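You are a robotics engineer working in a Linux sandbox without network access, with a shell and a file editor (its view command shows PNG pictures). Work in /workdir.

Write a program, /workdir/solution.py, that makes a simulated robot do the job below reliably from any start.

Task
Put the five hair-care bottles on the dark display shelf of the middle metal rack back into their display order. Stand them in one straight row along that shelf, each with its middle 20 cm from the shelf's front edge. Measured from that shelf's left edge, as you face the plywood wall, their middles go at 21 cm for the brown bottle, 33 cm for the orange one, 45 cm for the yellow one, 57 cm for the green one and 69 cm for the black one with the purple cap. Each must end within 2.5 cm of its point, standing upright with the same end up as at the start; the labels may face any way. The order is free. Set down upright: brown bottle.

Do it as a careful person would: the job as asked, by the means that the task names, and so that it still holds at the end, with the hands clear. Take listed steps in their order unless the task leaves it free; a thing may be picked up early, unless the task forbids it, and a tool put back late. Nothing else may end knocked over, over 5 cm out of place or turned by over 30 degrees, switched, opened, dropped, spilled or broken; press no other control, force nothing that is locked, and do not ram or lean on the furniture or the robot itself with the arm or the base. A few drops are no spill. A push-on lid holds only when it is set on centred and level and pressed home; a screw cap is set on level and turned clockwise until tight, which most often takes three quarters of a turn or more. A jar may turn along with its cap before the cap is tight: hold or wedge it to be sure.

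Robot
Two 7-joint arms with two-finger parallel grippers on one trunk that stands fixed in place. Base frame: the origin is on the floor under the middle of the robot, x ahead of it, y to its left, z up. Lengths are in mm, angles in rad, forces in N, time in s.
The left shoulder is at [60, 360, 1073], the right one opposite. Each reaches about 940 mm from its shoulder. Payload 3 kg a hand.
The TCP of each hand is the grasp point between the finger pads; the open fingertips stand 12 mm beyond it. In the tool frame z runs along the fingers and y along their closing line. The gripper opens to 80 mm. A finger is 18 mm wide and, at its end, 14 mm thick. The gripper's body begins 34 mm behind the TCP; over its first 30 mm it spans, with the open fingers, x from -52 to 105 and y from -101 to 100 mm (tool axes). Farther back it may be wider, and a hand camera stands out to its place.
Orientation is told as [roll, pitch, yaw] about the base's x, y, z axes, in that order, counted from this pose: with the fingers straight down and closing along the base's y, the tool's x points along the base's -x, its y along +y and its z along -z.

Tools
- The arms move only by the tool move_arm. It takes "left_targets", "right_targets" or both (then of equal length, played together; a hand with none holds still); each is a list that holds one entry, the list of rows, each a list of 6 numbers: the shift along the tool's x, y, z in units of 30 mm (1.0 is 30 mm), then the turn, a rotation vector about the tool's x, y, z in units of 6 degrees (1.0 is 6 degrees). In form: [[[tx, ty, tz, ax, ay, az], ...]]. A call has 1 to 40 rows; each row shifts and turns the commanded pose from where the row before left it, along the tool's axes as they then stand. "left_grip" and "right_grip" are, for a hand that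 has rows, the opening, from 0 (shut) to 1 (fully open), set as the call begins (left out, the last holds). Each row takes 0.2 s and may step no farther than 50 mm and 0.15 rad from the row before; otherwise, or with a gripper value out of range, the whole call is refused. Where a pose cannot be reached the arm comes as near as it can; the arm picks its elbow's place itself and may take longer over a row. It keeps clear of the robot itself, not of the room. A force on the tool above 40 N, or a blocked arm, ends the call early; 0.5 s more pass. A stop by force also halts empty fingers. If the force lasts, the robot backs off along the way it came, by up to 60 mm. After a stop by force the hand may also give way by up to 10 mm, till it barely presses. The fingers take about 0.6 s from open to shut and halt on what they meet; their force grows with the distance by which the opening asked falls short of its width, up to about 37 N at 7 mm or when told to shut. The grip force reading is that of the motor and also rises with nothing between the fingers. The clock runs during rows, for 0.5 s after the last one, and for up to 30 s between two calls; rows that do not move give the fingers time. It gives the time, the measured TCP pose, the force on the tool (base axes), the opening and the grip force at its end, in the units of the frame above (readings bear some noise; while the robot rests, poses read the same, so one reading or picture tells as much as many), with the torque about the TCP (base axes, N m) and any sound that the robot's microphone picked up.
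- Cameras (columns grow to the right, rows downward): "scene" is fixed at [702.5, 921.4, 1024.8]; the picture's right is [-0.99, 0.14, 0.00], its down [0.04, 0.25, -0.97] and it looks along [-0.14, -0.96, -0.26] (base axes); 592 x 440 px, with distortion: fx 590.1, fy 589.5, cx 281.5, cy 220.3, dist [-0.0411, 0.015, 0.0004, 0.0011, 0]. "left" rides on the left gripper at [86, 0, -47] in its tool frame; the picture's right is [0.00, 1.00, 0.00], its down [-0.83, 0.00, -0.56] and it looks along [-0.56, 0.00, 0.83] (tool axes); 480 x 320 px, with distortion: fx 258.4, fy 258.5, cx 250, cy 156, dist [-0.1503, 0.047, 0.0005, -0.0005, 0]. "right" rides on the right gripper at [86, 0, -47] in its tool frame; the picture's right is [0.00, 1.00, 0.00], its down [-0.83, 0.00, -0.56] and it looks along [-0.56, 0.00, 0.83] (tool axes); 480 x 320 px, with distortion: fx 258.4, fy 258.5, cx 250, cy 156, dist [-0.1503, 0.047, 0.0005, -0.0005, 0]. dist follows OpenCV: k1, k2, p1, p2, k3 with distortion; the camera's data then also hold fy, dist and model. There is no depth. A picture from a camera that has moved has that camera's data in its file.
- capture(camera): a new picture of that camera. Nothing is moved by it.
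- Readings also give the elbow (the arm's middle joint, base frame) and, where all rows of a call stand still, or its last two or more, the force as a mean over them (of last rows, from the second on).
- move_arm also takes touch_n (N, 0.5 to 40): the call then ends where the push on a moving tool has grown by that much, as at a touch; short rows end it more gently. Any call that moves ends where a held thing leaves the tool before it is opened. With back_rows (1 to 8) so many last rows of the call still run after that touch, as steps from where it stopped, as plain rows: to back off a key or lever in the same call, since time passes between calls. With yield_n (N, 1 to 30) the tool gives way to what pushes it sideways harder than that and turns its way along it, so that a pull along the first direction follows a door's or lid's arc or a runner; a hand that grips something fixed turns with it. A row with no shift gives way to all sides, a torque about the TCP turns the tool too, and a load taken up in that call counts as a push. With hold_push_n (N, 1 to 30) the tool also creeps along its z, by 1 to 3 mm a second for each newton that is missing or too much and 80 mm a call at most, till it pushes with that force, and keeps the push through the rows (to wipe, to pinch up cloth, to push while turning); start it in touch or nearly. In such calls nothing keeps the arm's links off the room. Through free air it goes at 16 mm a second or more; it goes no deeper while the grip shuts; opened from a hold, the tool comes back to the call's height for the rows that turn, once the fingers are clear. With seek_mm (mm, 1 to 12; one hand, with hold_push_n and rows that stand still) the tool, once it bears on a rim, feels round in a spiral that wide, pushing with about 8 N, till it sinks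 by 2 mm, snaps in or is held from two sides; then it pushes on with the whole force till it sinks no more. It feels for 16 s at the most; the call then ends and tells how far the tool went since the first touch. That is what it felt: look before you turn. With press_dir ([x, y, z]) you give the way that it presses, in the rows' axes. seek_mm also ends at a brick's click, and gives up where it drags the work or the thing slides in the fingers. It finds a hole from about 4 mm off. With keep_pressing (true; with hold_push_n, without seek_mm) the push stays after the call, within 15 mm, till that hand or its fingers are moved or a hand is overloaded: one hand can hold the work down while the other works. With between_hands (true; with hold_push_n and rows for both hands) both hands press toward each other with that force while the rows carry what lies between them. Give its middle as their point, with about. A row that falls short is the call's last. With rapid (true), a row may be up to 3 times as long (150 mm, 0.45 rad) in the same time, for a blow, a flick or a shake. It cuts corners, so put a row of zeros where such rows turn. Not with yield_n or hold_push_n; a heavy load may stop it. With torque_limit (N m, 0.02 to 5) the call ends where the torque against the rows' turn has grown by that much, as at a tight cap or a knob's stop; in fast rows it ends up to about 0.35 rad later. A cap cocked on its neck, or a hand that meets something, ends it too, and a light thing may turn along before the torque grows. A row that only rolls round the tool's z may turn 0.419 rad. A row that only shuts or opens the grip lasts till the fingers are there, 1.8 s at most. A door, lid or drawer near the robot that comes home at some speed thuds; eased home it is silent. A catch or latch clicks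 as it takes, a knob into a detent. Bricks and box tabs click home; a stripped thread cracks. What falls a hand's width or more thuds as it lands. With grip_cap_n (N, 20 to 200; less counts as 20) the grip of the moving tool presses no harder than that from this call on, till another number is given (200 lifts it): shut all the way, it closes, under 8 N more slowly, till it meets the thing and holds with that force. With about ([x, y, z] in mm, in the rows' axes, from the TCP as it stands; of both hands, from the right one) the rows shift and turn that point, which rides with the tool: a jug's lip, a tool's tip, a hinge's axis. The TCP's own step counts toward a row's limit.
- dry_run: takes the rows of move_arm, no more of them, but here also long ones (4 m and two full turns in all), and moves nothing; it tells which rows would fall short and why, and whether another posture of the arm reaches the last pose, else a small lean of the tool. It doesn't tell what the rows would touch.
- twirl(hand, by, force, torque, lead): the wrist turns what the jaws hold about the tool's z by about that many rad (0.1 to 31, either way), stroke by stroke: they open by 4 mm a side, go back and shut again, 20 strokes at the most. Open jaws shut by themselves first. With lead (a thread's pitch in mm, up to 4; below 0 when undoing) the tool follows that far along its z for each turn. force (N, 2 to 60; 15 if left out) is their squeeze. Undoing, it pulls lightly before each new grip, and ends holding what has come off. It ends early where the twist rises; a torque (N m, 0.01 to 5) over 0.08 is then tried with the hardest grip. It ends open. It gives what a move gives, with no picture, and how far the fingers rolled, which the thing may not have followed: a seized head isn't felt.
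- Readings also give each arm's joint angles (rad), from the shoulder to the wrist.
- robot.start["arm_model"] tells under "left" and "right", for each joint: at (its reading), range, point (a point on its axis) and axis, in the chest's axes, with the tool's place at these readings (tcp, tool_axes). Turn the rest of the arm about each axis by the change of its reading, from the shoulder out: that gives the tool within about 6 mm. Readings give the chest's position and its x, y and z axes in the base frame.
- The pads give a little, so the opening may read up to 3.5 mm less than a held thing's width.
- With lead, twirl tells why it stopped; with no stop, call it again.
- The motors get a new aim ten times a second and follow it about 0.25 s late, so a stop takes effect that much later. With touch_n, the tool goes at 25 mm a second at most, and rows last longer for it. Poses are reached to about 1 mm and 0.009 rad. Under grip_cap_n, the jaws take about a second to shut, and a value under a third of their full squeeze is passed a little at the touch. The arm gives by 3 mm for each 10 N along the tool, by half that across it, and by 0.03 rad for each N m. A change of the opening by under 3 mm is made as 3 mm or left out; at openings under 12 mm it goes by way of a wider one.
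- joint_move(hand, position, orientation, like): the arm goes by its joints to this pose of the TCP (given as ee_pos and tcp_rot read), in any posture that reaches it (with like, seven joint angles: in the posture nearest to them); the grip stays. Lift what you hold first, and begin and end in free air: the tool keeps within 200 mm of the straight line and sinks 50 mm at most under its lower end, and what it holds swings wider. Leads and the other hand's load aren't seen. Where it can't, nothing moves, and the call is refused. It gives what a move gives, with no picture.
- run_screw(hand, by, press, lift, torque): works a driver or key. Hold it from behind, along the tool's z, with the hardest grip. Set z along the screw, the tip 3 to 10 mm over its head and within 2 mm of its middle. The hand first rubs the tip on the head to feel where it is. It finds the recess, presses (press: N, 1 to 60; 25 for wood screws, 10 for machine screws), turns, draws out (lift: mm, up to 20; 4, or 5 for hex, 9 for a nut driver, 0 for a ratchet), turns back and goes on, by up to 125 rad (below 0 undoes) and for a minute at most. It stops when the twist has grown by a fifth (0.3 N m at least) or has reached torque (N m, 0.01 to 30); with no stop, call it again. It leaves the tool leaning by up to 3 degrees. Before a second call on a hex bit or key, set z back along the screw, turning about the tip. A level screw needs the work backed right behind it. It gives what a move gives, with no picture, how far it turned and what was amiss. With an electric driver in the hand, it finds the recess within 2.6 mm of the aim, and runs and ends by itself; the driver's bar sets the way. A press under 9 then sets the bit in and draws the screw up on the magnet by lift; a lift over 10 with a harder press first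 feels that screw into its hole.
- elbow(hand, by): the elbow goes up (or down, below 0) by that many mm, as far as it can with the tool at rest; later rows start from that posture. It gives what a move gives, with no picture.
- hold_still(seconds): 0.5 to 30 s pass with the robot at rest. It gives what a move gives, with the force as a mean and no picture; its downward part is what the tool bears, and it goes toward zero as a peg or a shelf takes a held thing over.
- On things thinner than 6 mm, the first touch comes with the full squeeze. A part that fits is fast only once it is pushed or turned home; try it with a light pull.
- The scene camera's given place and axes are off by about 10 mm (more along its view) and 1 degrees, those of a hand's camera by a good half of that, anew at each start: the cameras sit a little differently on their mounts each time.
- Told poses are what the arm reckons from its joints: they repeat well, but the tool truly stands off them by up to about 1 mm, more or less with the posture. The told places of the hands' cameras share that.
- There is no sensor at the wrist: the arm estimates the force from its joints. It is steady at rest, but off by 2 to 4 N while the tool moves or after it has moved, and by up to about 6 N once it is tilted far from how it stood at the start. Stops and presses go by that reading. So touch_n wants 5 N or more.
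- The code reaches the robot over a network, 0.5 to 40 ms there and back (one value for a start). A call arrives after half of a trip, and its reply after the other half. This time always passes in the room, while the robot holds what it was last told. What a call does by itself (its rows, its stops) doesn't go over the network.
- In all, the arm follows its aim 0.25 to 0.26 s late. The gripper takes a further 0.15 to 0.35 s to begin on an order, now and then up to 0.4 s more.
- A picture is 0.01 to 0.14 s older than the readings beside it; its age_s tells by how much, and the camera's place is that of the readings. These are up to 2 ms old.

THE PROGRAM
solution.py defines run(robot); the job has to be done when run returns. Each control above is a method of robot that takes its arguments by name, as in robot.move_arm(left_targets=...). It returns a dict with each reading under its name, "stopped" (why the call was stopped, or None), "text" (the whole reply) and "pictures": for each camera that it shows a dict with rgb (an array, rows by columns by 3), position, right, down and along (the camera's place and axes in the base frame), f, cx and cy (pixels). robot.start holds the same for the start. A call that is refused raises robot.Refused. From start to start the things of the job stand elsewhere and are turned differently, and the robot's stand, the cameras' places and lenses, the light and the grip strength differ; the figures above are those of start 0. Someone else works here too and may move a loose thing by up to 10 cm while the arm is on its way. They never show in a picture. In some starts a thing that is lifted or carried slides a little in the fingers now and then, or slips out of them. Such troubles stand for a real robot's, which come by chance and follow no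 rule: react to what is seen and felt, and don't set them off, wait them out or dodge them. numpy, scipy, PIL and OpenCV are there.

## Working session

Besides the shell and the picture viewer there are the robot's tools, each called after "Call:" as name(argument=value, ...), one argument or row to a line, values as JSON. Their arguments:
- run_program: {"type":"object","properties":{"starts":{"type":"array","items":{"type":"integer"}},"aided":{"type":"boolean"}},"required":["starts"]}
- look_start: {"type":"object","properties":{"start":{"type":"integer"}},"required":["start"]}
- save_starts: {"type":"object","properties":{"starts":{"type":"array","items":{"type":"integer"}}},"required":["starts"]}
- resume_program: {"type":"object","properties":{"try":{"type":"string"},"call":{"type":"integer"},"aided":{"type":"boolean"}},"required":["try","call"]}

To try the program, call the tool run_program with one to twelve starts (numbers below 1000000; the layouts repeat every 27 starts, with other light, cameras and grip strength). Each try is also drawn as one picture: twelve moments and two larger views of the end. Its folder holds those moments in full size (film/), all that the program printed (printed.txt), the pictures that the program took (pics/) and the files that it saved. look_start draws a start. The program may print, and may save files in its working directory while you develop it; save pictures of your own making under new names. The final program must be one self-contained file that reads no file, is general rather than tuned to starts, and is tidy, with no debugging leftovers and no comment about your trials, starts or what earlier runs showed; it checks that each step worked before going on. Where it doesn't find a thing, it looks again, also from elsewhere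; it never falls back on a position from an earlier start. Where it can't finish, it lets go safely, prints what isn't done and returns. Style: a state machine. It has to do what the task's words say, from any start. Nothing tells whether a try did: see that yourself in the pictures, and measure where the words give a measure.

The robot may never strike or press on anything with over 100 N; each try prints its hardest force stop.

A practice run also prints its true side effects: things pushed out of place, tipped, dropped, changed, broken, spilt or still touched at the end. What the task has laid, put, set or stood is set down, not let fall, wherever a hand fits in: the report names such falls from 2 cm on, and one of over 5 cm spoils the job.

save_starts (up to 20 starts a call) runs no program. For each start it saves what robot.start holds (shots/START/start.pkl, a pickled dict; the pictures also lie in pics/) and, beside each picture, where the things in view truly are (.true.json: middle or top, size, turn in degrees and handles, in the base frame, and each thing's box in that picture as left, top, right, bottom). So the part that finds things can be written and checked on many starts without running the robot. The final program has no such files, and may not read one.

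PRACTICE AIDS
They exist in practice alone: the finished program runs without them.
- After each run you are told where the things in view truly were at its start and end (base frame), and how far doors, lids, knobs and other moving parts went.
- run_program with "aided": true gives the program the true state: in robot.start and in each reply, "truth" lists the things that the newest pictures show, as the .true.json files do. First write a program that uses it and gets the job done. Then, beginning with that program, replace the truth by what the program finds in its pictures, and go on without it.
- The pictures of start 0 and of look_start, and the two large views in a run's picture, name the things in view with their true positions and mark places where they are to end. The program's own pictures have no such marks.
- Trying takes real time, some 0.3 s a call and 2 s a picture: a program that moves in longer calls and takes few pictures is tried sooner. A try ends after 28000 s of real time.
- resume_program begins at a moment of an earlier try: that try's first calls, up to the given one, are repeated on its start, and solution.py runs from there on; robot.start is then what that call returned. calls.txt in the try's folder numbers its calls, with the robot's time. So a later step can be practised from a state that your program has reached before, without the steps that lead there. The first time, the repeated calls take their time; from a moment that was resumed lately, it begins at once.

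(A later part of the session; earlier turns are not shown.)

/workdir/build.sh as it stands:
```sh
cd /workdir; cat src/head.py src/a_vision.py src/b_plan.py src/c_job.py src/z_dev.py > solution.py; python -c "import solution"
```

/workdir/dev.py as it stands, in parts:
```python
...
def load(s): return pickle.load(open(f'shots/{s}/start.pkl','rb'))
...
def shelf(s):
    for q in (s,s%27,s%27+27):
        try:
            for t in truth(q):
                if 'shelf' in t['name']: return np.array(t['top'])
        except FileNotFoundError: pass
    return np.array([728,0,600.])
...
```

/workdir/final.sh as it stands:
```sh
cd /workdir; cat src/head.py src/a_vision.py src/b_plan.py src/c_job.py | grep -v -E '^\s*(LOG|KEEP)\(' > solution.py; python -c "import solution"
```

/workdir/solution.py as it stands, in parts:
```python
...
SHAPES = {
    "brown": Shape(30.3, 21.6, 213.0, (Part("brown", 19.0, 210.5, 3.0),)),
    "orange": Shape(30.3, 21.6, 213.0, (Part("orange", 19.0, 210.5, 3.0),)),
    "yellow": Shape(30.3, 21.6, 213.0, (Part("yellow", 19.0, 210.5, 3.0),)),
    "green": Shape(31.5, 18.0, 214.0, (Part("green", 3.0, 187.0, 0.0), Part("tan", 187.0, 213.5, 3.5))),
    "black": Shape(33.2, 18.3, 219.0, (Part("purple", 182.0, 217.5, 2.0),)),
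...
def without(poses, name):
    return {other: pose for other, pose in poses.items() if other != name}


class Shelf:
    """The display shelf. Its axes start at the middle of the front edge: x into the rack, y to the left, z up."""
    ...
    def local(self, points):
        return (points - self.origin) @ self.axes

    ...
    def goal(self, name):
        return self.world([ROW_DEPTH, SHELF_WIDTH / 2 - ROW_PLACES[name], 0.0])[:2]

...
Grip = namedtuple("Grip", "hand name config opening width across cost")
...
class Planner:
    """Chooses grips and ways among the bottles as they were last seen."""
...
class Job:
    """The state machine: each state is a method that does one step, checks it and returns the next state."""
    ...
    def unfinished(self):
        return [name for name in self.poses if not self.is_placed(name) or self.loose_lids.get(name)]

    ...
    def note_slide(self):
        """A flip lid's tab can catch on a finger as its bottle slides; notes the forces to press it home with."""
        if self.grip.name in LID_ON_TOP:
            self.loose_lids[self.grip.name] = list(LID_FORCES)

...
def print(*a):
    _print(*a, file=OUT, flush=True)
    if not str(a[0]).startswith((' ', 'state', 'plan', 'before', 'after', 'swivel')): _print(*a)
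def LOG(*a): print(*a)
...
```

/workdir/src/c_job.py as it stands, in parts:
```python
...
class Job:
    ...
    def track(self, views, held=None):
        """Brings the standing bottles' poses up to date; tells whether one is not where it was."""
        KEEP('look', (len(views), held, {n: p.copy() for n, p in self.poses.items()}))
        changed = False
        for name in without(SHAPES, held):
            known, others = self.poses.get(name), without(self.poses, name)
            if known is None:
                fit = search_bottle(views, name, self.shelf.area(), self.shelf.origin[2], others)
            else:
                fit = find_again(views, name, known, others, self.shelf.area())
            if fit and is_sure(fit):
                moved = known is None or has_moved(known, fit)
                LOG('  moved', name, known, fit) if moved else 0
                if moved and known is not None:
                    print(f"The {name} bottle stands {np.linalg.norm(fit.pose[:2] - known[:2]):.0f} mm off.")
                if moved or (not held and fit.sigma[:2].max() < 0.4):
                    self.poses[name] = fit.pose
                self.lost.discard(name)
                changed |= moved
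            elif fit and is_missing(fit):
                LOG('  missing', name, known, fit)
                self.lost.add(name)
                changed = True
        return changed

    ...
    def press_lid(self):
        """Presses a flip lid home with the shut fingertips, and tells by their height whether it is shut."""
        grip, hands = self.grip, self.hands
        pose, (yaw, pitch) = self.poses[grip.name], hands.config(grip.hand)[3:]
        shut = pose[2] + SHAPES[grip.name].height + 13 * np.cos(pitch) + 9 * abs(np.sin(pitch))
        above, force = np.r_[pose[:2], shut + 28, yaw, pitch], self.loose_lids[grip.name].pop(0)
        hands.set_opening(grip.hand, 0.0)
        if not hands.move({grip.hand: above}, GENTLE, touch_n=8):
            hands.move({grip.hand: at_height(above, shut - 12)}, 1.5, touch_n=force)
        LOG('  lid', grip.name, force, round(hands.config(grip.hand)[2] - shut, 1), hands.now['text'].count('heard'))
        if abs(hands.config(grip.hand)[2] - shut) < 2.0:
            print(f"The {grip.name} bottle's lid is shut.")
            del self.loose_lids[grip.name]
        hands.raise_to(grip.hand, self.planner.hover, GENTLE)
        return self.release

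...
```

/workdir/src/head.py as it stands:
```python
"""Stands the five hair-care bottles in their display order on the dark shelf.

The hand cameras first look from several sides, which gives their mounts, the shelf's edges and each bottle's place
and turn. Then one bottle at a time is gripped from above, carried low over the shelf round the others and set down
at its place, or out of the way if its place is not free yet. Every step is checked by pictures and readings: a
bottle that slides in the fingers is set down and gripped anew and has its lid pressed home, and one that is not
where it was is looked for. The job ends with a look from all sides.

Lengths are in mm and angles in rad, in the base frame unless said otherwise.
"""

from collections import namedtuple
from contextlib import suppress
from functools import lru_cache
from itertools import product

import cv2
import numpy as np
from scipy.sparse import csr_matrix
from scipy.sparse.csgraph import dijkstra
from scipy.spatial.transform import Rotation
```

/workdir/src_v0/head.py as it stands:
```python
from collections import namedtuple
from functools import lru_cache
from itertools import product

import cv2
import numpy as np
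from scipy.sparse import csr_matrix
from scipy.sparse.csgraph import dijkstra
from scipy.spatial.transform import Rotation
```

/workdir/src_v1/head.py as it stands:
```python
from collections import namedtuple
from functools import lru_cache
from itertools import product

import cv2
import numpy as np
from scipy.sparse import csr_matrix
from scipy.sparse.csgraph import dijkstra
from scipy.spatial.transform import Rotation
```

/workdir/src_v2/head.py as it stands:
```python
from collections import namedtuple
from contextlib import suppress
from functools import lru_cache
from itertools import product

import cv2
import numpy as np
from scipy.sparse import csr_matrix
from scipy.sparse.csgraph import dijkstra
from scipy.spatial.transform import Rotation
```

Call:
run_program(
  starts=[648024,783025,405049],
  aided=true,
)

```text
start 648024: the program ran to its end; ended at 363 s after 398 calls; force stops 0; side effects: none; picture: runs/020_start648024/film.png
truly, at the start (base frame, mm): conditioner bottle middle [524.0, 11.0, 706.0], turned 80.0 degrees; conditioner bottle middle [603.0, 220.0, 706.0], turned -86.0 degrees; conditioner bottle middle [617.0, 124.0, 706.0], turned -42.0 degrees; shampoo bottle middle [561.0, -252.0, 703.0], turned 0.0 degrees; shampoo bottle middle [600.0, -30.0, 705.0], turned 0.0 degrees; flip lid middle [561.0, -252.0, 810.0], turned to -0.0 degrees (shut 0.0, open 165.0); flip lid middle [600.0, -30.0, 815.0], turned to -0.0 degrees (shut 0.0, open 165.0); flip lid middle [603.0, 220.0, 605.0], turned to 0.0 degrees (shut 0.0, open 165.0); flip lid middle [617.0, 124.0, 605.0], turned to 0.0 degrees (shut 0.0, open 165.0)
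truly, at the end (base frame, mm): conditioner bottle middle [704.0, 49.0, 706.0], turned 4.0 degrees; middle rack display shelf top [679.0, 49.0, 600.0], turned -90.0 degrees; conditioner bottle middle [702.0, 169.0, 706.0], turned -11.0 degrees; conditioner bottle middle [702.0, 290.0, 706.0], turned -12.0 degrees; shampoo bottle middle [702.0, -68.0, 703.0], turned 15.0 degrees; shampoo bottle middle [700.0, -193.0, 705.0], turned 0.0 degrees; flip lid middle [700.0, -193.0, 815.0], turned to -0.0 degrees (shut 0.0, open 165.0)
truly, parts that move: flip lid turns from 0 (shut) to 165 (open) degrees: -0 at the start, -0 to -0 on the way, -0 at the end; flip lid turns from 0 (shut) to 165 (open) degrees: -0 at the start, -0 to -0 on the way, -0 at the end; flip lid turns from 0 (shut) to 165 (open) degrees: 0 at the start, 0 to 0 on the way, 0 at the end; flip lid turns from 0 (shut) to 165 (open) degrees: 0 at the start, 0 to 0 on the way, 0 at the end; flip lid turns from 0 (shut) to 165 (open) degrees: 0 at the start, 0 to 0 on the way, 0 at the end; flip lid turns from 0 (shut) to 165 (open) degrees: -0 at the start, -0 to -0 on the way, -0 at the end; flip lid turns from 0 (shut) to 165 (open) degrees: -0 at the start, -0 to -0 on the way, -0 at the end; flip lid turns from 0 (shut) to 165 (open) degrees: -0 at the start, -0 to -0 on the way, -0 at the end
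The yellow bottle slid in the fingers.
The green bottle slid in the fingers.
The green bottle's lid is shut.
end {'brown': [-0.9, 0.8], 'orange': [-0.7, -1.0], 'yellow': [1.8, -0.6], 'green': [1.0, 1.8], 'black': [-1.2, -3.0]}
Done: all five bottles stand at their places.

start 783025: the program ran to its end; ended at 302 s after 335 calls; force stops 0; side effects: none; picture: runs/020_start783025/film.png
truly, at the start (base frame, mm): conditioner bottle middle [608.0, 90.0, 706.0], turned 15.0 degrees; middle rack display shelf top [728.0, -1.0, 600.0], turned -90.0 degrees; conditioner bottle middle [792.0, 237.0, 706.0], turned 161.0 degrees; conditioner bottle middle [603.0, 201.0, 706.0], turned -82.0 degrees; shampoo bottle middle [642.0, -233.0, 703.0], turned 0.0 degrees; shampoo bottle middle [580.0, -79.0, 705.0], turned 0.0 degrees; flip lid middle [642.0, -233.0, 810.0], turned to -0.0 degrees (shut 0.0, open 165.0); flip lid middle [580.0, -79.0, 815.0], turned to -0.0 degrees (shut 0.0, open 165.0); flip lid middle [603.0, 201.0, 605.0], turned to 0.0 degrees (shut 0.0, open 165.0); flip lid middle [608.0, 89.0, 605.0], turned to 0.0 degrees (shut 0.0, open 165.0); flip lid middle [792.0, 237.0, 605.0], turned to 0.0 degrees (shut 0.0, open 165.0)
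truly, at the end (base frame, mm): conditioner bottle middle [751.0, 1.0, 706.0], turned -1.0 degrees; middle rack display shelf top [728.0, -1.0, 600.0], turned -90.0 degrees; conditioner bottle middle [752.0, 121.0, 706.0], turned 161.0 degrees; conditioner bottle middle [752.0, 242.0, 706.0], turned -8.0 degrees; shampoo bottle middle [750.0, -119.0, 703.0], turned 0.0 degrees; shampoo bottle middle [750.0, -239.0, 705.0], turned 0.0 degrees; flip lid middle [750.0, -239.0, 815.0], turned to -0.0 degrees (shut 0.0, open 165.0); flip lid middle [750.0, -119.0, 810.0], turned to -0.0 degrees (shut 0.0, open 165.0)
truly, parts that move: flip lid turns from 0 (shut) to 165 (open) degrees: -0 at the start, -0 to -0 on the way, -0 at the end; flip lid turns from 0 (shut) to 165 (open) degrees: -0 at the start, -0 to -0 on the way, -0 at the end; flip lid turns from 0 (shut) to 165 (open) degrees: 0 at the start, 0 to 0 on the way, 0 at the end; flip lid turns from 0 (shut) to 165 (open) degrees: 0 at the start, 0 to 0 on the way, 0 at the end; flip lid turns from 0 (shut) to 165 (open) degrees: 0 at the start, 0 to 0 on the way, 0 at the end; flip lid turns from 0 (shut) to 165 (open) degrees: -0 at the start, -0 to -0 on the way, -0 at the end; flip lid turns from 0 (shut) to 165 (open) degrees: -0 at the start, -0 to -0 on the way, -0 at the end; flip lid turns from 0 (shut) to 165 (open) degrees: -0 at the start, -0 to -0 on the way, -0 at the end
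end {'brown': [0.8, 0.8], 'orange': [-0.1, -0.6], 'yellow': [-0.1, -0.4], 'green': [-1.1, -0.3], 'black': [-1.9, -0.9]}
Done: all five bottles stand at their places.

start 405049: the program ran to its end; ended at 334 s after 376 calls; force stops 0; side effects: none; picture: runs/020_start405049/film.png
truly, at the start (base frame, mm): conditioner bottle middle [623.0, 32.0, 706.0], turned 47.0 degrees; middle rack display shelf top [728.0, -1.0, 600.0], turned -90.0 degrees; conditioner bottle middle [766.0, 295.0, 706.0], turned 17.0 degrees; conditioner bottle middle [580.0, 186.0, 706.0], turned -135.0 degrees; shampoo bottle middle [575.0, -263.0, 703.0], turned 0.0 degrees; shampoo bottle middle [588.0, -77.0, 705.0], turned 0.0 degrees; flip lid middle [575.0, -263.0, 810.0], turned to -0.0 degrees (shut 0.0, open 165.0); flip lid middle [588.0, -77.0, 815.0], turned to -0.0 degrees (shut 0.0, open 165.0); flip lid middle [580.0, 186.0, 605.0], turned to 0.0 degrees (shut 0.0, open 165.0); flip lid middle [766.0, 294.0, 605.0], turned to 0.0 degrees (shut 0.0, open 165.0); flip lid middle [623.0, 32.0, 605.0], turned to 0.0 degrees (shut 0.0, open 165.0)
truly, at the end (base frame, mm): conditioner bottle middle [751.0, -1.0, 706.0], turned 2.0 degrees; middle rack display shelf top [728.0, -1.0, 600.0], turned -90.0 degrees; conditioner bottle middle [752.0, 119.0, 706.0], turned 1.0 degrees; conditioner bottle middle [752.0, 240.0, 706.0], turned -180.0 degrees; shampoo bottle middle [750.0, -120.0, 703.0], turned -45.0 degrees; shampoo bottle middle [749.0, -243.0, 705.0], turned 1.0 degrees; flip lid middle [749.0, -243.0, 815.0], turned to -0.0 degrees (shut 0.0, open 165.0); flip lid middle [750.0, -120.0, 810.0], turned to -0.0 degrees (shut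 0.0, open 165.0)
truly, parts that move: flip lid turns from 0 (shut) to 165 (open) degrees: -0 at the start, -0 to -0 on the way, -0 at the end; flip lid turns from 0 (shut) to 165 (open) degrees: -0 at the start, -0 to -0 on the way, -0 at the end; flip lid turns from 0 (shut) to 165 (open) degrees: 0 at the start, 0 to 0 on the way, 0 at the end; flip lid turns from 0 (shut) to 165 (open) degrees: 0 at the start, 0 to 0 on the way, 0 at the end; flip lid turns from 0 (shut) to 165 (open) degrees: 0 at the start, 0 to 0 on the way, 0 at the end; flip lid turns from 0 (shut) to 165 (open) degrees: 0 at the start, 0 to 0 on the way, 0 at the end; flip lid turns from 0 (shut) to 165 (open) degrees: 0 at the start, 0 to 0 on the way, 0 at the end; flip lid turns from 0 (shut) to 165 (open) degrees: 0 at the start, 0 to 0 on the way, 0 at the end
The black bottle slid in the fingers.
The black bottle's lid is shut.
end {'brown': [-0.2, 1.3], 'orange': [0.1, 0.2], 'yellow': [-0.4, 0.5], 'green': [-0.2, 1.1], 'black': [-1.4, -2.0]}
Done: all five bottles stand at their places.
```

```bash
cd /workdir && for d in runs/020_start648024 runs/020_start405049; do grep -A22 "state press_lid" $d/out.txt | cut -c1-200; grep -B1 -A9 "bottle slid" $d/out.txt | grep -v truth | cut -c1-180 | tail -10; done
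python - <<'EOF'
import pickle
start, rec = pickle.load(open('/workdir/runs/020_start648024/log.pkl','rb'))
cal=[d for k,d in rec if k=='calib'][0]
print(cal[1], cal[3])
src=open('/workdir/solution.py').read()
src+=f'''

def _run(robot):
    robot.start = dict(robot.start)
    robot.start.setdefault('arm_model', {start['arm_model']!r})
    robot.start.setdefault('chest position', {list(start['chest position'])!r})
    robot.now = None
    for k, v in robot.hold_still(seconds=0.5).items():
        robot.start.setdefault(k, v)
    job = Job(robot)
    for h, m in {({h: m.tolist() for h, m in cal[0].items()})!r}.items():
        job.hands.mounts[h][:] = m
    job.shelf = Shelf({cal[1].tolist()}, {float(__import__('numpy').arctan2(cal[2][1,0],cal[2][0,0]))})
    job.poses.update({{n: np.array(p) for n, p in {({n: p.tolist() for n, p in cal[3].items()})!r}.items()}})
    job.poses['black'][:2] = job.shelf.goal('black')
    job.lost = set()
    job.planner = Planner(job.hands.arms, job.shelf, job.poses)
    job.grip = Grip('right', 'black', np.array([701, -190, 791, 0, 0.0]), 74.6, 36.6, False, 0)
    job.note_slide()
    state = job.withdraw
    while state != job.choose:
        LOG('state', state.__name__)
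        state = state()
    print('pending', job.loose_lids)
'''
open('/workdir/solution.py','w').write(src)
EOF
```

```text
state press_lid
   #373 329.2s  {'right_grip': 0.0} r [702.  -69.6 891.1] [-0.    0.18  0.27] F[ 0.4 -1.2  0.9] o0.0 g19.5 
   #374 331.4s  {'touch_n': 8.0} r [702.  -66.6 856.3] [0.01 0.17 0.27] F[-0.5 -1.1  0.3] o0.0 g20.1 
   #375 337.6s  {'touch_n': 13.0} r [704.8 -65.4 828.8] [-0.    0.17  0.27] F[ 0.7 -0.6  1.5] o0.0 g19.2 TOUCH heard: click
  lid green 13 -0.4 1
The green bottle's lid is shut.
   #376 339.7s   r [703.5 -66.3 890.7] [-0.    0.17  0.27] F[ 0.1 -0.1  0.1] o0.0 g19.5 
state release
   #377 341.0s  {'right_grip': 0.8} r [703.5 -66.3 890.6] [-0.    0.17  0.27] F[ 0.2 -0.1  0.1] o63.8 g0.0 
state withdraw
state choose
state search
   #380 346.0s   r [ 372.9 -320.5 1040.5] [ 0.   -0.24  0.5 ] F[-0.8 -0.6 -0.3] o63.8 g0.1 
   #381 348.5s   l [ 489.9  159.4 1019.7] [ 0.    0.21 -0.21] F[-2.3 -0.5 -2.2] o71.4 g0.1 r [ 489.7 -159.7 1018.3] [-0.    0.22  0.21] F[-0.1 -1.6  0.9] o63.8 g0.2 
  elbow left 2
  elbow right 1
   #384 351.0s   l [ 520.1  145.4 1014.9] [-0.    0.28  0.66] F[-0.3  0.3 -2.8] o71.4 g0.0 r [ 520.3 -144.9 1015.4] [ 0.    0.28 -0.66] F[-1.5 -0.2 -0.2] o63.8 g0.1 
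   #387 353.7s   l [459.7 160.7 940.6] [ 0.   -0.14 -0.21] F[-1.1 -2.  -0.3] o71.4 g0.0 r [ 460.  -160.2  940.3] [ 0.   -0.14  0.21] F[-0.4 -0.6  0.2] o63.8 g0.0 
   #390 356.2s   l [530.3 169.3 999.6] [-0.    0.21 -1.  ] F[-1.5 -1.1 -2.1] o71.4 g0.0 r [ 529.5 -170.   999.9] [0.   0.21 0.99] F[-0.6 -0.4  0.5] o63.8 g0.0 
   #393 358.7s   l [669.2 154.9 999.6] [ 0.    0.28 -0.21] F[-0.6  0.1 -1.5] o71.4 g0.1 r [ 669.4 -155.3 1001. ] [-0.    0.28  0.21] F[-0.6 -0.9  0. ] o63.8 g0.1 
   #396 363.4s   l [ 372.6  320.3 1040.3] [ 0.   -0.24 -0.5 ] F[ 1.  -2.6  0.8] o71.4 g0.1 r [ 372.7 -319.1 1039.2] [-0.   -0.24  0.5 ] F[-0.2 -1.1 -0.2] o63.8 g0.2 
state report
end {'brown': [-0.9, 0.8], 'orange': [-0.7, -1.0], 'yellow': [1.8, -0.6], 'green': [1.0, 1.8], 'black': [-1.2, -3.0]}
  held 149 103 [ -1.01  -2.54 -15.35] 16.3
The green bottle slid in the fingers.
state straighten
   #319 286.5s   r [ 604.1 -178.8  807.9] [0.01 0.18 0.  ] F[ 0.  -0.9  0.4] o34.2 g26.6 
state set_down
   #320 287.7s  {'touch_n': 7.0} r [ 604.4 -178.9  808. ] [0.   0.18 0.  ] F[-0.8 -1.5 -1.2] o34.2 g26.8 TOUCH
   #321 289.6s  {'right_grip': 0.6} r [ 604.3 -178.6  808. ] [0.   0.18 0.  ] F[-0.5 -1.8  0.4] o48.2 g0.0 
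state regrip
  regrip 172 100 [-2.11 -2.17]
   #324 291.3s  {'touch_n': 8.0} r [ 602.  -181.2  790.6] [0.   0.18 0.  ] F[ 0.6 -1.2  0.1] o48.2 g0.0 
state press_lid
   #228 205.0s  {'right_grip': 0.0} r [ 751.4 -241.7  890.5] [-0.    0.   -0.02] F[-1.5  0.7 -0.6] o0.0 g14.4 
   #229 206.9s  {'touch_n': 8.0} r [ 748.9 -242.7  860.9] [-0.    0.   -0.02] F[-1.   1.5  1.3] o0.0 g14.7 
   #230 212.8s  {'touch_n': 13.0} r [ 749.1 -242.9  832.4] [-0.    0.   -0.02] F[-1.   1.7  0.1] o0.0 g13.8 TOUCH
  lid black 13 -0.4 0
The black bottle's lid is shut.
   #231 214.9s   r [ 748.8 -243.5  890.7] [ 0.01  0.01 -0.02] F[0.1 1.3 1. ] o0.0 g14.3 
state release
   #232 216.3s  {'right_grip': 0.81} r [ 748.8 -243.7  890.6] [ 0.01  0.01 -0.02] F[0.1 1.3 1. ] o64.8 g0.0 
state withdraw
      truth sham [ 749. -243.  705.] yaw 1.0 tilt 0 [600.0, 811.0]
state choose
plan ('right', 'yellow', array([622.26,  31.61, 785.84,   0.8 ,   0.  ]), False, True, [[751.0, -1.6, 0.0]])
state approach
  elbow right 3
   #235 220.7s   r [621.3  32.1 890.2] [-0.    0.    0.79] F[ 0.  -0.4  0.2] o64.8 g0.0 
  elbow right -22
   #236 221.8s joint_move  r [621.1  32.1 890.4] [ 0.   -0.    0.79] F[-0.1  0.5 -0.2] o64.8 g0.0 
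  elbow now right -1
   #237 222.9s  {'right_grip': 1.0} r [621.4  31.7 890.5] [0.   0.   0.79] F[ 0.5  0.8 -0.3] o79.8 g0.0 
state descend
   #240 224.8s   r [622.2  30.7 835.6] [0.   0.   0.79] F[0.5 1.8 0.6] o79.8 g0.0 
   #243 228.1s  {'touch_n': 8.0} r [623.1  31.3 785.3] [0.  0.  0.8] F[ 0.2  0.2 -0.4] o79.8 g0.0 
  held 86 92 [  4.28 -13.93 -15.73] 16.8
The black bottle slid in the fingers.
state straighten
   #201 180.5s   r [ 733.9 -234.7  808.2] [ 0.   -0.   -0.01] F[-1.   2.8 -3.4] o36.1 g21.0 
state set_down
   #202 181.8s  {'touch_n': 7.0} r [ 734.4 -234.7  808.2] [-0.   -0.   -0.01] F[-0.4  1.9 -3.1] o36.1 g21.1 TOUCH
   #203 183.9s  {'right_grip': 0.61} r [ 734.2 -234.8  807.2] [ 0.   -0.   -0.01] F[-1.1  1.2 -2.7] o49.1 g0.1 
state regrip
  regrip 96 96 [-0.68 -7.1 ]
   #206 185.5s  {'touch_n': 8.0} r [ 733.5 -242.   792.8] [-0.   -0.   -0.01] F[-0.3 -0.4  0.4] o49.1 g0.0 
[502.37173593  51.49406702 600.78152948] {'brown': array([617.5822018 , 124.5569875 , 600.78152948,  -0.72122767,
         0.        ,   0.        ]), 'orange': array([603.8426953 , 220.71270313, 600.78152948,  -1.48461717,
         0.        ,   0.        ]), 'yellow': array([523.89349355,  12.08168047, 600.78152948,   1.40863636,
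         0.        ,   0.        ]), 'green': array([ 5.60138204e+02, -2.51826596e+02,  6.00781529e+02,  3.30941186e-03,
        0.00000000e+00,  0.00000000e+00]), 'black': array([ 5.99932107e+02, -2.96652193e+01,  6.00781529e+02, -6.58553695e-03,
        0.00000000e+00,  0.00000000e+00])}
```

Call:
resume_program(
  try="018_start648024",
  call=95,
  aided=true,
)

```text
start 648024: the program ran to its end; ended at 109 s after 10 calls; force stops 0; side effects: none; picture: runs/021_start648024/film.png
truly, at the start (base frame, mm): conditioner bottle middle [524.0, 11.0, 706.0], turned 80.0 degrees; conditioner bottle middle [603.0, 220.0, 706.0], turned -86.0 degrees; conditioner bottle middle [617.0, 124.0, 706.0], turned -42.0 degrees; shampoo bottle middle [561.0, -252.0, 703.0], turned 0.0 degrees; shampoo bottle middle [600.0, -30.0, 705.0], turned 0.0 degrees; flip lid middle [561.0, -252.0, 810.0], turned to -0.0 degrees (shut 0.0, open 165.0); flip lid middle [600.0, -30.0, 815.0], turned to -0.0 degrees (shut 0.0, open 165.0); flip lid middle [603.0, 220.0, 605.0], turned to 0.0 degrees (shut 0.0, open 165.0); flip lid middle [617.0, 124.0, 605.0], turned to 0.0 degrees (shut 0.0, open 165.0)
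truly, at the end (base frame, mm): conditioner bottle middle [524.0, 11.0, 706.0], turned 80.0 degrees; middle rack display shelf top [679.0, 49.0, 600.0], turned -90.0 degrees; conditioner bottle middle [603.0, 220.0, 706.0], turned -86.0 degrees; conditioner bottle middle [617.0, 124.0, 706.0], turned -42.0 degrees; shampoo bottle middle [561.0, -252.0, 703.0], turned 0.0 degrees; shampoo bottle middle [701.0, -191.0, 705.0], turned 0.0 degrees; flip lid middle [701.0, -191.0, 815.0], turned to -0.0 degrees (shut 0.0, open 165.0); flip lid middle [561.0, -252.0, 810.0], turned to -0.0 degrees (shut 0.0, open 165.0); flip lid middle [617.0, 124.0, 605.0], turned to 0.0 degrees (shut 0.0, open 165.0)
truly, parts that move: flip lid turns from 0 (shut) to 165 (open) degrees: -0 at the start, -0 to -0 on the way, -0 at the end; flip lid turns from 0 (shut) to 165 (open) degrees: -0 at the start, -0 to -0 on the way, -0 at the end; flip lid turns from 0 (shut) to 165 (open) degrees: 0 at the start, 0 to 0 on the way, 0 at the end; flip lid turns from 0 (shut) to 165 (open) degrees: 0 at the start, 0 to 0 on the way, 0 at the end; flip lid turns from 0 (shut) to 165 (open) degrees: -0 at the start, -0 to -0 on the way, -0 at the end; flip lid turns from 0 (shut) to 165 (open) degrees: -0 at the start, -0 to -0 on the way, -0 at the end; flip lid turns from 0 (shut) to 165 (open) degrees: -0 at the start, -0 to -0 on the way, -0 at the end; flip lid turns from 0 (shut) to 165 (open) degrees: -0 at the start, -0 to -0 on the way, -0 at the end
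The black bottle's lid is shut.
pending {}
```

```bash
cd /workdir && sh build.sh && cat >> solution.py <<'EOF'

RNG = np.random.default_rng()
def disturb(job, name, why):
    true = job.poses[name]
    for _ in range(200):
        a, r = RNG.uniform(0, 2 * np.pi), RNG.uniform(30, 100)
        p = true.copy(); p[:2] += r * np.cos(a), r * np.sin(a); p[3] += RNG.uniform(-0.5, 0.5)
        x, y, _ = job.shelf.local(p[:3])
        if 45 < x < 300 and abs(y) < 340 and all(np.linalg.norm(p[:2] - o[:2]) > 75 for o in without(job.poses, name).values()):
            job.poses[name] = p
            print('HOOK', why, name, 'belief shifted by', round(r))
            return
_choose, _carry, _descend = Job.choose, Job.carry, Job.descend
LEFT = {'choose': 3, 'carry': 2, 'descend': 2}
def choose(self):
    if LEFT['choose'] and self.unfinished() and not self.lost and RNG.random() < 0.5:
        LEFT['choose'] -= 1
        disturb(self, RNG.choice(self.unfinished()), 'choose')
    return _choose(self)
def carry(self):
    if LEFT['carry'] and RNG.random() < 0.05:
        LEFT['carry'] -= 1
        disturb(self, RNG.choice(list(without(self.poses, self.grip.name))), 'carry')
    return _carry(self)
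Job.choose, Job.carry = choose, carry
EOF
python -c "import solution"
```

```text
(no output)
```

Call:
run_program(
  starts=[3,12,16,19],
  aided=true,
)

```text
start 3: the program ran to its end; ended at 401 s after 423 calls; force stops 0; side effects: none; picture: runs/022_start3/film.png
truly, at the start (base frame, mm): conditioner bottle middle [630.0, -32.0, 706.0], turned -18.0 degrees; middle rack display shelf top [728.0, -1.0, 600.0], turned -90.0 degrees; conditioner bottle middle [781.0, 255.0, 706.0], turned -121.0 degrees; conditioner bottle middle [605.0, 189.0, 706.0], turned -142.0 degrees; shampoo bottle middle [673.0, -270.0, 703.0], turned 0.0 degrees; shampoo bottle middle [576.0, -157.0, 705.0], turned 0.0 degrees; flip lid middle [576.0, -157.0, 815.0], turned to -0.0 degrees (shut 0.0, open 165.0); flip lid middle [673.0, -270.0, 810.0], turned to -0.0 degrees (shut 0.0, open 165.0); flip lid middle [605.0, 189.0, 605.0], turned to 0.0 degrees (shut 0.0, open 165.0); flip lid middle [630.0, -33.0, 605.0], turned to 0.0 degrees (shut 0.0, open 165.0); flip lid middle [781.0, 255.0, 605.0], turned to 0.0 degrees (shut 0.0, open 165.0)
truly, at the end (base frame, mm): conditioner bottle middle [752.0, -2.0, 706.0], turned -3.0 degrees; middle rack display shelf top [728.0, -1.0, 600.0], turned -90.0 degrees; conditioner bottle middle [754.0, 119.0, 706.0], turned -1.0 degrees; conditioner bottle middle [751.0, 239.0, 706.0], turned -173.0 degrees; shampoo bottle middle [752.0, -120.0, 703.0], turned -5.0 degrees; shampoo bottle middle [751.0, -241.0, 705.0], turned 0.0 degrees; flip lid middle [751.0, -241.0, 815.0], turned to -0.0 degrees (shut 0.0, open 165.0); flip lid middle [752.0, -120.0, 810.0], turned to -0.0 degrees (shut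 0.0, open 165.0)
truly, parts that move: flip lid turns from 0 (shut) to 165 (open) degrees: -0 at the start, -0 to -0 on the way, -0 at the end; flip lid turns from 0 (shut) to 165 (open) degrees: -0 at the start, -0 to -0 on the way, -0 at the end; flip lid turns from 0 (shut) to 165 (open) degrees: 0 at the start, 0 to 0 on the way, 0 at the end; flip lid turns from 0 (shut) to 165 (open) degrees: 0 at the start, 0 to 0 on the way, 0 at the end; flip lid turns from 0 (shut) to 165 (open) degrees: 0 at the start, 0 to 0 on the way, 0 at the end; flip lid turns from 0 (shut) to 165 (open) degrees: -0 at the start, -0 to -0 on the way, -0 at the end; flip lid turns from 0 (shut) to 165 (open) degrees: -0 at the start, -0 to -0 on the way, -0 at the end; flip lid turns from 0 (shut) to 165 (open) degrees: -0 at the start, -0 to -0 on the way, -0 at the end
HOOK carry yellow belief shifted by 31
The yellow bottle stands 29 mm off.
The way of the green bottle is no longer sure.
HOOK choose black belief shifted by 38
The black bottle stands 36 mm off.
The way of the green bottle is no longer sure.
HOOK choose black belief shifted by 68
The black bottle stands 69 mm off.
HOOK carry orange belief shifted by 52
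The orange bottle stands 51 mm off.
The way of the green bottle is no longer sure.
The yellow bottle stands 2 mm off.
HOOK choose black belief shifted by 92
The black bottle stands 92 mm off.
end {'brown': [0.1, 0.2], 'orange': [2.1, 0.0], 'yellow': [0.8, -1.5], 'green': [0.5, 0.9], 'black': [-1.2, -1.5]}
Done: all five bottles stand at their places.

start 12: the program ran to its end; ended at 398 s after 436 calls; force stops 0; side effects: none; picture: runs/022_start12/film.png
truly, at the start (base frame, mm): conditioner bottle middle [638.0, 21.0, 706.0], turned 97.0 degrees; conditioner bottle middle [687.0, 194.0, 706.0], turned 138.0 degrees; conditioner bottle middle [588.0, 131.0, 706.0], turned 103.0 degrees; shampoo bottle middle [602.0, -217.0, 703.0], turned 0.0 degrees; shampoo bottle middle [590.0, -160.0, 705.0], turned 0.0 degrees; flip lid middle [602.0, -217.0, 810.0], turned to -0.0 degrees (shut 0.0, open 165.0); flip lid middle [590.0, -160.0, 815.0], turned to -0.0 degrees (shut 0.0, open 165.0); flip lid middle [687.0, 194.0, 605.0], turned to 0.0 degrees (shut 0.0, open 165.0); flip lid middle [638.0, 21.0, 605.0], turned to 0.0 degrees (shut 0.0, open 165.0)
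truly, at the end (base frame, mm): conditioner bottle middle [753.0, -2.0, 706.0], turned 7.0 degrees; middle rack display shelf top [728.0, 0.0, 600.0], turned -90.0 degrees; conditioner bottle middle [751.0, 119.0, 706.0], turned 179.0 degrees; conditioner bottle middle [752.0, 238.0, 706.0], turned 172.0 degrees; shampoo bottle middle [751.0, -121.0, 703.0], turned -75.0 degrees; shampoo bottle middle [750.0, -242.0, 705.0], turned 1.0 degrees; flip lid middle [750.0, -243.0, 815.0], turned to -0.0 degrees (shut 0.0, open 165.0); flip lid middle [751.0, -121.0, 810.0], turned to -0.0 degrees (shut 0.0, open 165.0)
truly, parts that move: flip lid turns from 0 (shut) to 165 (open) degrees: -0 at the start, -0 to -0 on the way, -0 at the end; flip lid turns from 0 (shut) to 165 (open) degrees: -0 at the start, -0 to -0 on the way, -0 at the end; flip lid turns from 0 (shut) to 165 (open) degrees: 0 at the start, 0 to 0 on the way, 0 at the end; flip lid turns from 0 (shut) to 165 (open) degrees: 0 at the start, 0 to 0 on the way, 0 at the end; flip lid turns from 0 (shut) to 165 (open) degrees: 0 at the start, 0 to 0 on the way, 0 at the end; flip lid turns from 0 (shut) to 165 (open) degrees: 0 at the start, 0 to 0 on the way, 0 at the end; flip lid turns from 0 (shut) to 165 (open) degrees: 0 at the start, 0 to 0 on the way, 0 at the end; flip lid turns from 0 (shut) to 165 (open) degrees: 0 at the start, 0 to 0 on the way, 0 at the end
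HOOK carry green belief shifted by 74
The green bottle stands 73 mm off.
The way of the orange bottle is no longer sure.
HOOK choose brown belief shifted by 88
The brown bottle stands 88 mm off.
HOOK choose black belief shifted by 64
The black bottle stands 64 mm off.
HOOK choose brown belief shifted by 30
The brown bottle stands 29 mm off.
HOOK carry black belief shifted by 58
The black bottle stands 58 mm off.
The way of the brown bottle is no longer sure.
The black bottle slid in the fingers.
The black bottle's lid is shut.
end {'brown': [0.2, -0.4], 'orange': [-0.6, -0.4], 'yellow': [1.9, -1.1], 'green': [0.0, -0.8], 'black': [-0.3, -2.0]}
Done: all five bottles stand at their places.

start 16: the program ran to its end; ended at 412 s after 448 calls; force stops 0; side effects: none; picture: runs/022_start16/film.png
truly, at the start (base frame, mm): conditioner bottle middle [639.0, -65.0, 706.0], turned 142.0 degrees; middle rack display shelf top [678.0, 0.0, 600.0], turned -90.0 degrees; conditioner bottle middle [566.0, 190.0, 706.0], turned -127.0 degrees; conditioner bottle middle [582.0, 91.0, 706.0], turned -177.0 degrees; shampoo bottle middle [616.0, -308.0, 703.0], turned 0.0 degrees; shampoo bottle middle [533.0, -166.0, 705.0], turned 0.0 degrees; flip lid middle [616.0, -308.0, 810.0], turned to -0.0 degrees (shut 0.0, open 165.0); flip lid middle [533.0, -166.0, 815.0], turned to -0.0 degrees (shut 0.0, open 165.0); flip lid middle [639.0, -65.0, 605.0], turned to 0.0 degrees (shut 0.0, open 165.0); flip lid middle [566.0, 190.0, 605.0], turned to 0.0 degrees (shut 0.0, open 165.0)
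truly, at the end (base frame, mm): conditioner bottle middle [702.0, -3.0, 706.0], turned 8.0 degrees; middle rack display shelf top [678.0, 0.0, 600.0], turned -90.0 degrees; conditioner bottle middle [702.0, 119.0, 706.0], turned -127.0 degrees; conditioner bottle middle [703.0, 239.0, 706.0], turned -162.0 degrees; shampoo bottle middle [704.0, -122.0, 703.0], turned -46.0 degrees; shampoo bottle middle [704.0, -238.0, 705.0], turned 0.0 degrees; flip lid middle [704.0, -238.0, 815.0], turned to -0.0 degrees (shut 0.0, open 165.0); flip lid middle [703.0, -123.0, 810.0], turned to -0.0 degrees (shut 0.0, open 165.0)
truly, parts that move: flip lid turns from 0 (shut) to 165 (open) degrees: -0 at the start, -0 to -0 on the way, -0 at the end; flip lid turns from 0 (shut) to 165 (open) degrees: -0 at the start, -0 to -0 on the way, -0 at the end; flip lid turns from 0 (shut) to 165 (open) degrees: 0 at the start, 0 to 0 on the way, 0 at the end; flip lid turns from 0 (shut) to 165 (open) degrees: 0 at the start, 0 to 0 on the way, 0 at the end; flip lid turns from 0 (shut) to 165 (open) degrees: 0 at the start, 0 to 0 on the way, 0 at the end; flip lid turns from 0 (shut) to 165 (open) degrees: 0 at the start, 0 to 0 on the way, 0 at the end; flip lid turns from 0 (shut) to 165 (open) degrees: 0 at the start, 0 to 0 on the way, 0 at the end; flip lid turns from 0 (shut) to 165 (open) degrees: -0 at the start, -0 to -0 on the way, -0 at the end
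HOOK choose orange belief shifted by 82
The orange bottle stands 81 mm off.
HOOK carry black belief shifted by 52
The black bottle stands 52 mm off.
The way of the yellow bottle is no longer sure.
HOOK choose yellow belief shifted by 58
The yellow bottle stands 59 mm off.
HOOK choose orange belief shifted by 36
The orange bottle stands 34 mm off.
HOOK carry yellow belief shifted by 70
The yellow bottle stands 70 mm off.
The way of the black bottle is no longer sure.
The green bottle slid in the fingers.
The green bottle's lid is shut.
end {'brown': [0.9, 0.7], 'orange': [-0.1, 0.6], 'yellow': [-0.1, -1.0], 'green': [1.8, -1.0], 'black': [1.9, 2.6]}
Done: all five bottles stand at their places.

start 19: the program ran to its end; ended at 473 s after 480 calls; force stops 0; side effects: none; picture: runs/022_start19/film.png
truly, at the start (base frame, mm): conditioner bottle middle [588.0, 69.0, 706.0], turned -47.0 degrees; middle rack display shelf top [728.0, 100.0, 600.0], turned -90.0 degrees; conditioner bottle middle [762.0, 366.0, 706.0], turned -41.0 degrees; conditioner bottle middle [612.0, 164.0, 706.0], turned 134.0 degrees; shampoo bottle middle [649.0, -262.0, 703.0], turned 0.0 degrees; shampoo bottle middle [691.0, -84.0, 705.0], turned 0.0 degrees; flip lid middle [649.0, -262.0, 810.0], turned to -0.0 degrees (shut 0.0, open 165.0); flip lid middle [691.0, -84.0, 815.0], turned to -0.0 degrees (shut 0.0, open 165.0); flip lid middle [612.0, 164.0, 605.0], turned to 0.0 degrees (shut 0.0, open 165.0); flip lid middle [762.0, 366.0, 605.0], turned to 0.0 degrees (shut 0.0, open 165.0); flip lid middle [588.0, 69.0, 605.0], turned to 0.0 degrees (shut 0.0, open 165.0)
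truly, at the end (base frame, mm): conditioner bottle middle [752.0, 99.0, 706.0], turned -17.0 degrees; middle rack display shelf top [728.0, 100.0, 600.0], turned -90.0 degrees; conditioner bottle middle [749.0, 219.0, 706.0], turned -11.0 degrees; conditioner bottle middle [747.0, 339.0, 706.0], turned 177.0 degrees; shampoo bottle middle [750.0, -20.0, 703.0], turned 30.0 degrees; shampoo bottle middle [749.0, -140.0, 705.0], turned 14.0 degrees; flip lid middle [749.0, -140.0, 815.0], turned to -0.0 degrees (shut 0.0, open 165.0)
truly, parts that move: flip lid turns from 0 (shut) to 165 (open) degrees: -0 at the start, -0 to -0 on the way, -0 at the end; flip lid turns from 0 (shut) to 165 (open) degrees: -0 at the start, -0 to -0 on the way, -0 at the end; flip lid turns from 0 (shut) to 165 (open) degrees: 0 at the start, 0 to 0 on the way, 0 at the end; flip lid turns from 0 (shut) to 165 (open) degrees: 0 at the start, 0 to 0 on the way, 0 at the end; flip lid turns from 0 (shut) to 165 (open) degrees: 0 at the start, 0 to 0 on the way, 0 at the end; flip lid turns from 0 (shut) to 165 (open) degrees: -0 at the start, -0 to -0 on the way, -0 at the end; flip lid turns from 0 (shut) to 165 (open) degrees: 0 at the start, 0 to 0 on the way, 0 at the end; flip lid turns from 0 (shut) to 165 (open) degrees: 0 at the start, 0 to 0 on the way, 0 at the end
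The black bottle slid in the fingers.
HOOK carry orange belief shifted by 60
The way of the black bottle is no longer sure.
Looking for: orange
The orange bottle stands 60 mm off.
HOOK choose green belief shifted by 40
The green bottle stands 40 mm off.
HOOK carry yellow belief shifted by 35
The yellow bottle stands 36 mm off.
The way of the black bottle is no longer sure.
The black bottle's lid is shut.
HOOK choose brown belief shifted by 63
The brown bottle stands 62 mm off.
HOOK choose yellow belief shifted by 84
The yellow bottle stands 85 mm off.
The brown bottle slid in the fingers.
end {'brown': [-2.3, -1.1], 'orange': [-0.7, -0.8], 'yellow': [1.5, -1.0], 'green': [1.2, -0.7], 'black': [-1.3, -0.4]}
Done: all five bottles stand at their places.
```

```bash
cd /workdir && python - <<'EOF'
p='/workdir/src/c_job.py'; s=open(p).read()
s=s.replace('''print(f"The {name} bottle stands {np.linalg.norm(fit.pose[:2] - known[:2]):.0f} mm off.")''','''print(f"The {name} bottle does not stand as it was last seen.")''')
s=s.replace('''        shut = pose[2] + SHAPES[grip.name].height + 13 * np.cos(pitch) + 9 * abs(np.sin(pitch))
''','''        fingertips = 13 * np.cos(pitch) + 9 * abs(np.sin(pitch))
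        shut = pose[2] + SHAPES[grip.name].height + fingertips
''')
open(p,'w').write(s)
EOF
sh final.sh; grep -n -E 'LOG|KEEP|HOOK|open\(|pickle|truth' solution.py; awk 'length>120' solution.py; cp solution.py final_v2.py; head -12 solution.py
```

```text
"""Stands the five hair-care bottles in their display order on the dark shelf.

The hand cameras first look from several sides, which gives their mounts, the shelf's edges and each bottle's place
and turn. Then one bottle at a time is gripped from above, carried low over the shelf round the others and set down
at its place, or out of the way if its place is not free yet. Every step is checked by pictures and readings: a
bottle that slides in the fingers is set down and gripped anew and has its lid pressed home, and one that is not
where it was is looked for. The job ends with a look from all sides.

Lengths are in mm and angles in rad, in the base frame unless said otherwise.
"""

from collections import namedtuple
```

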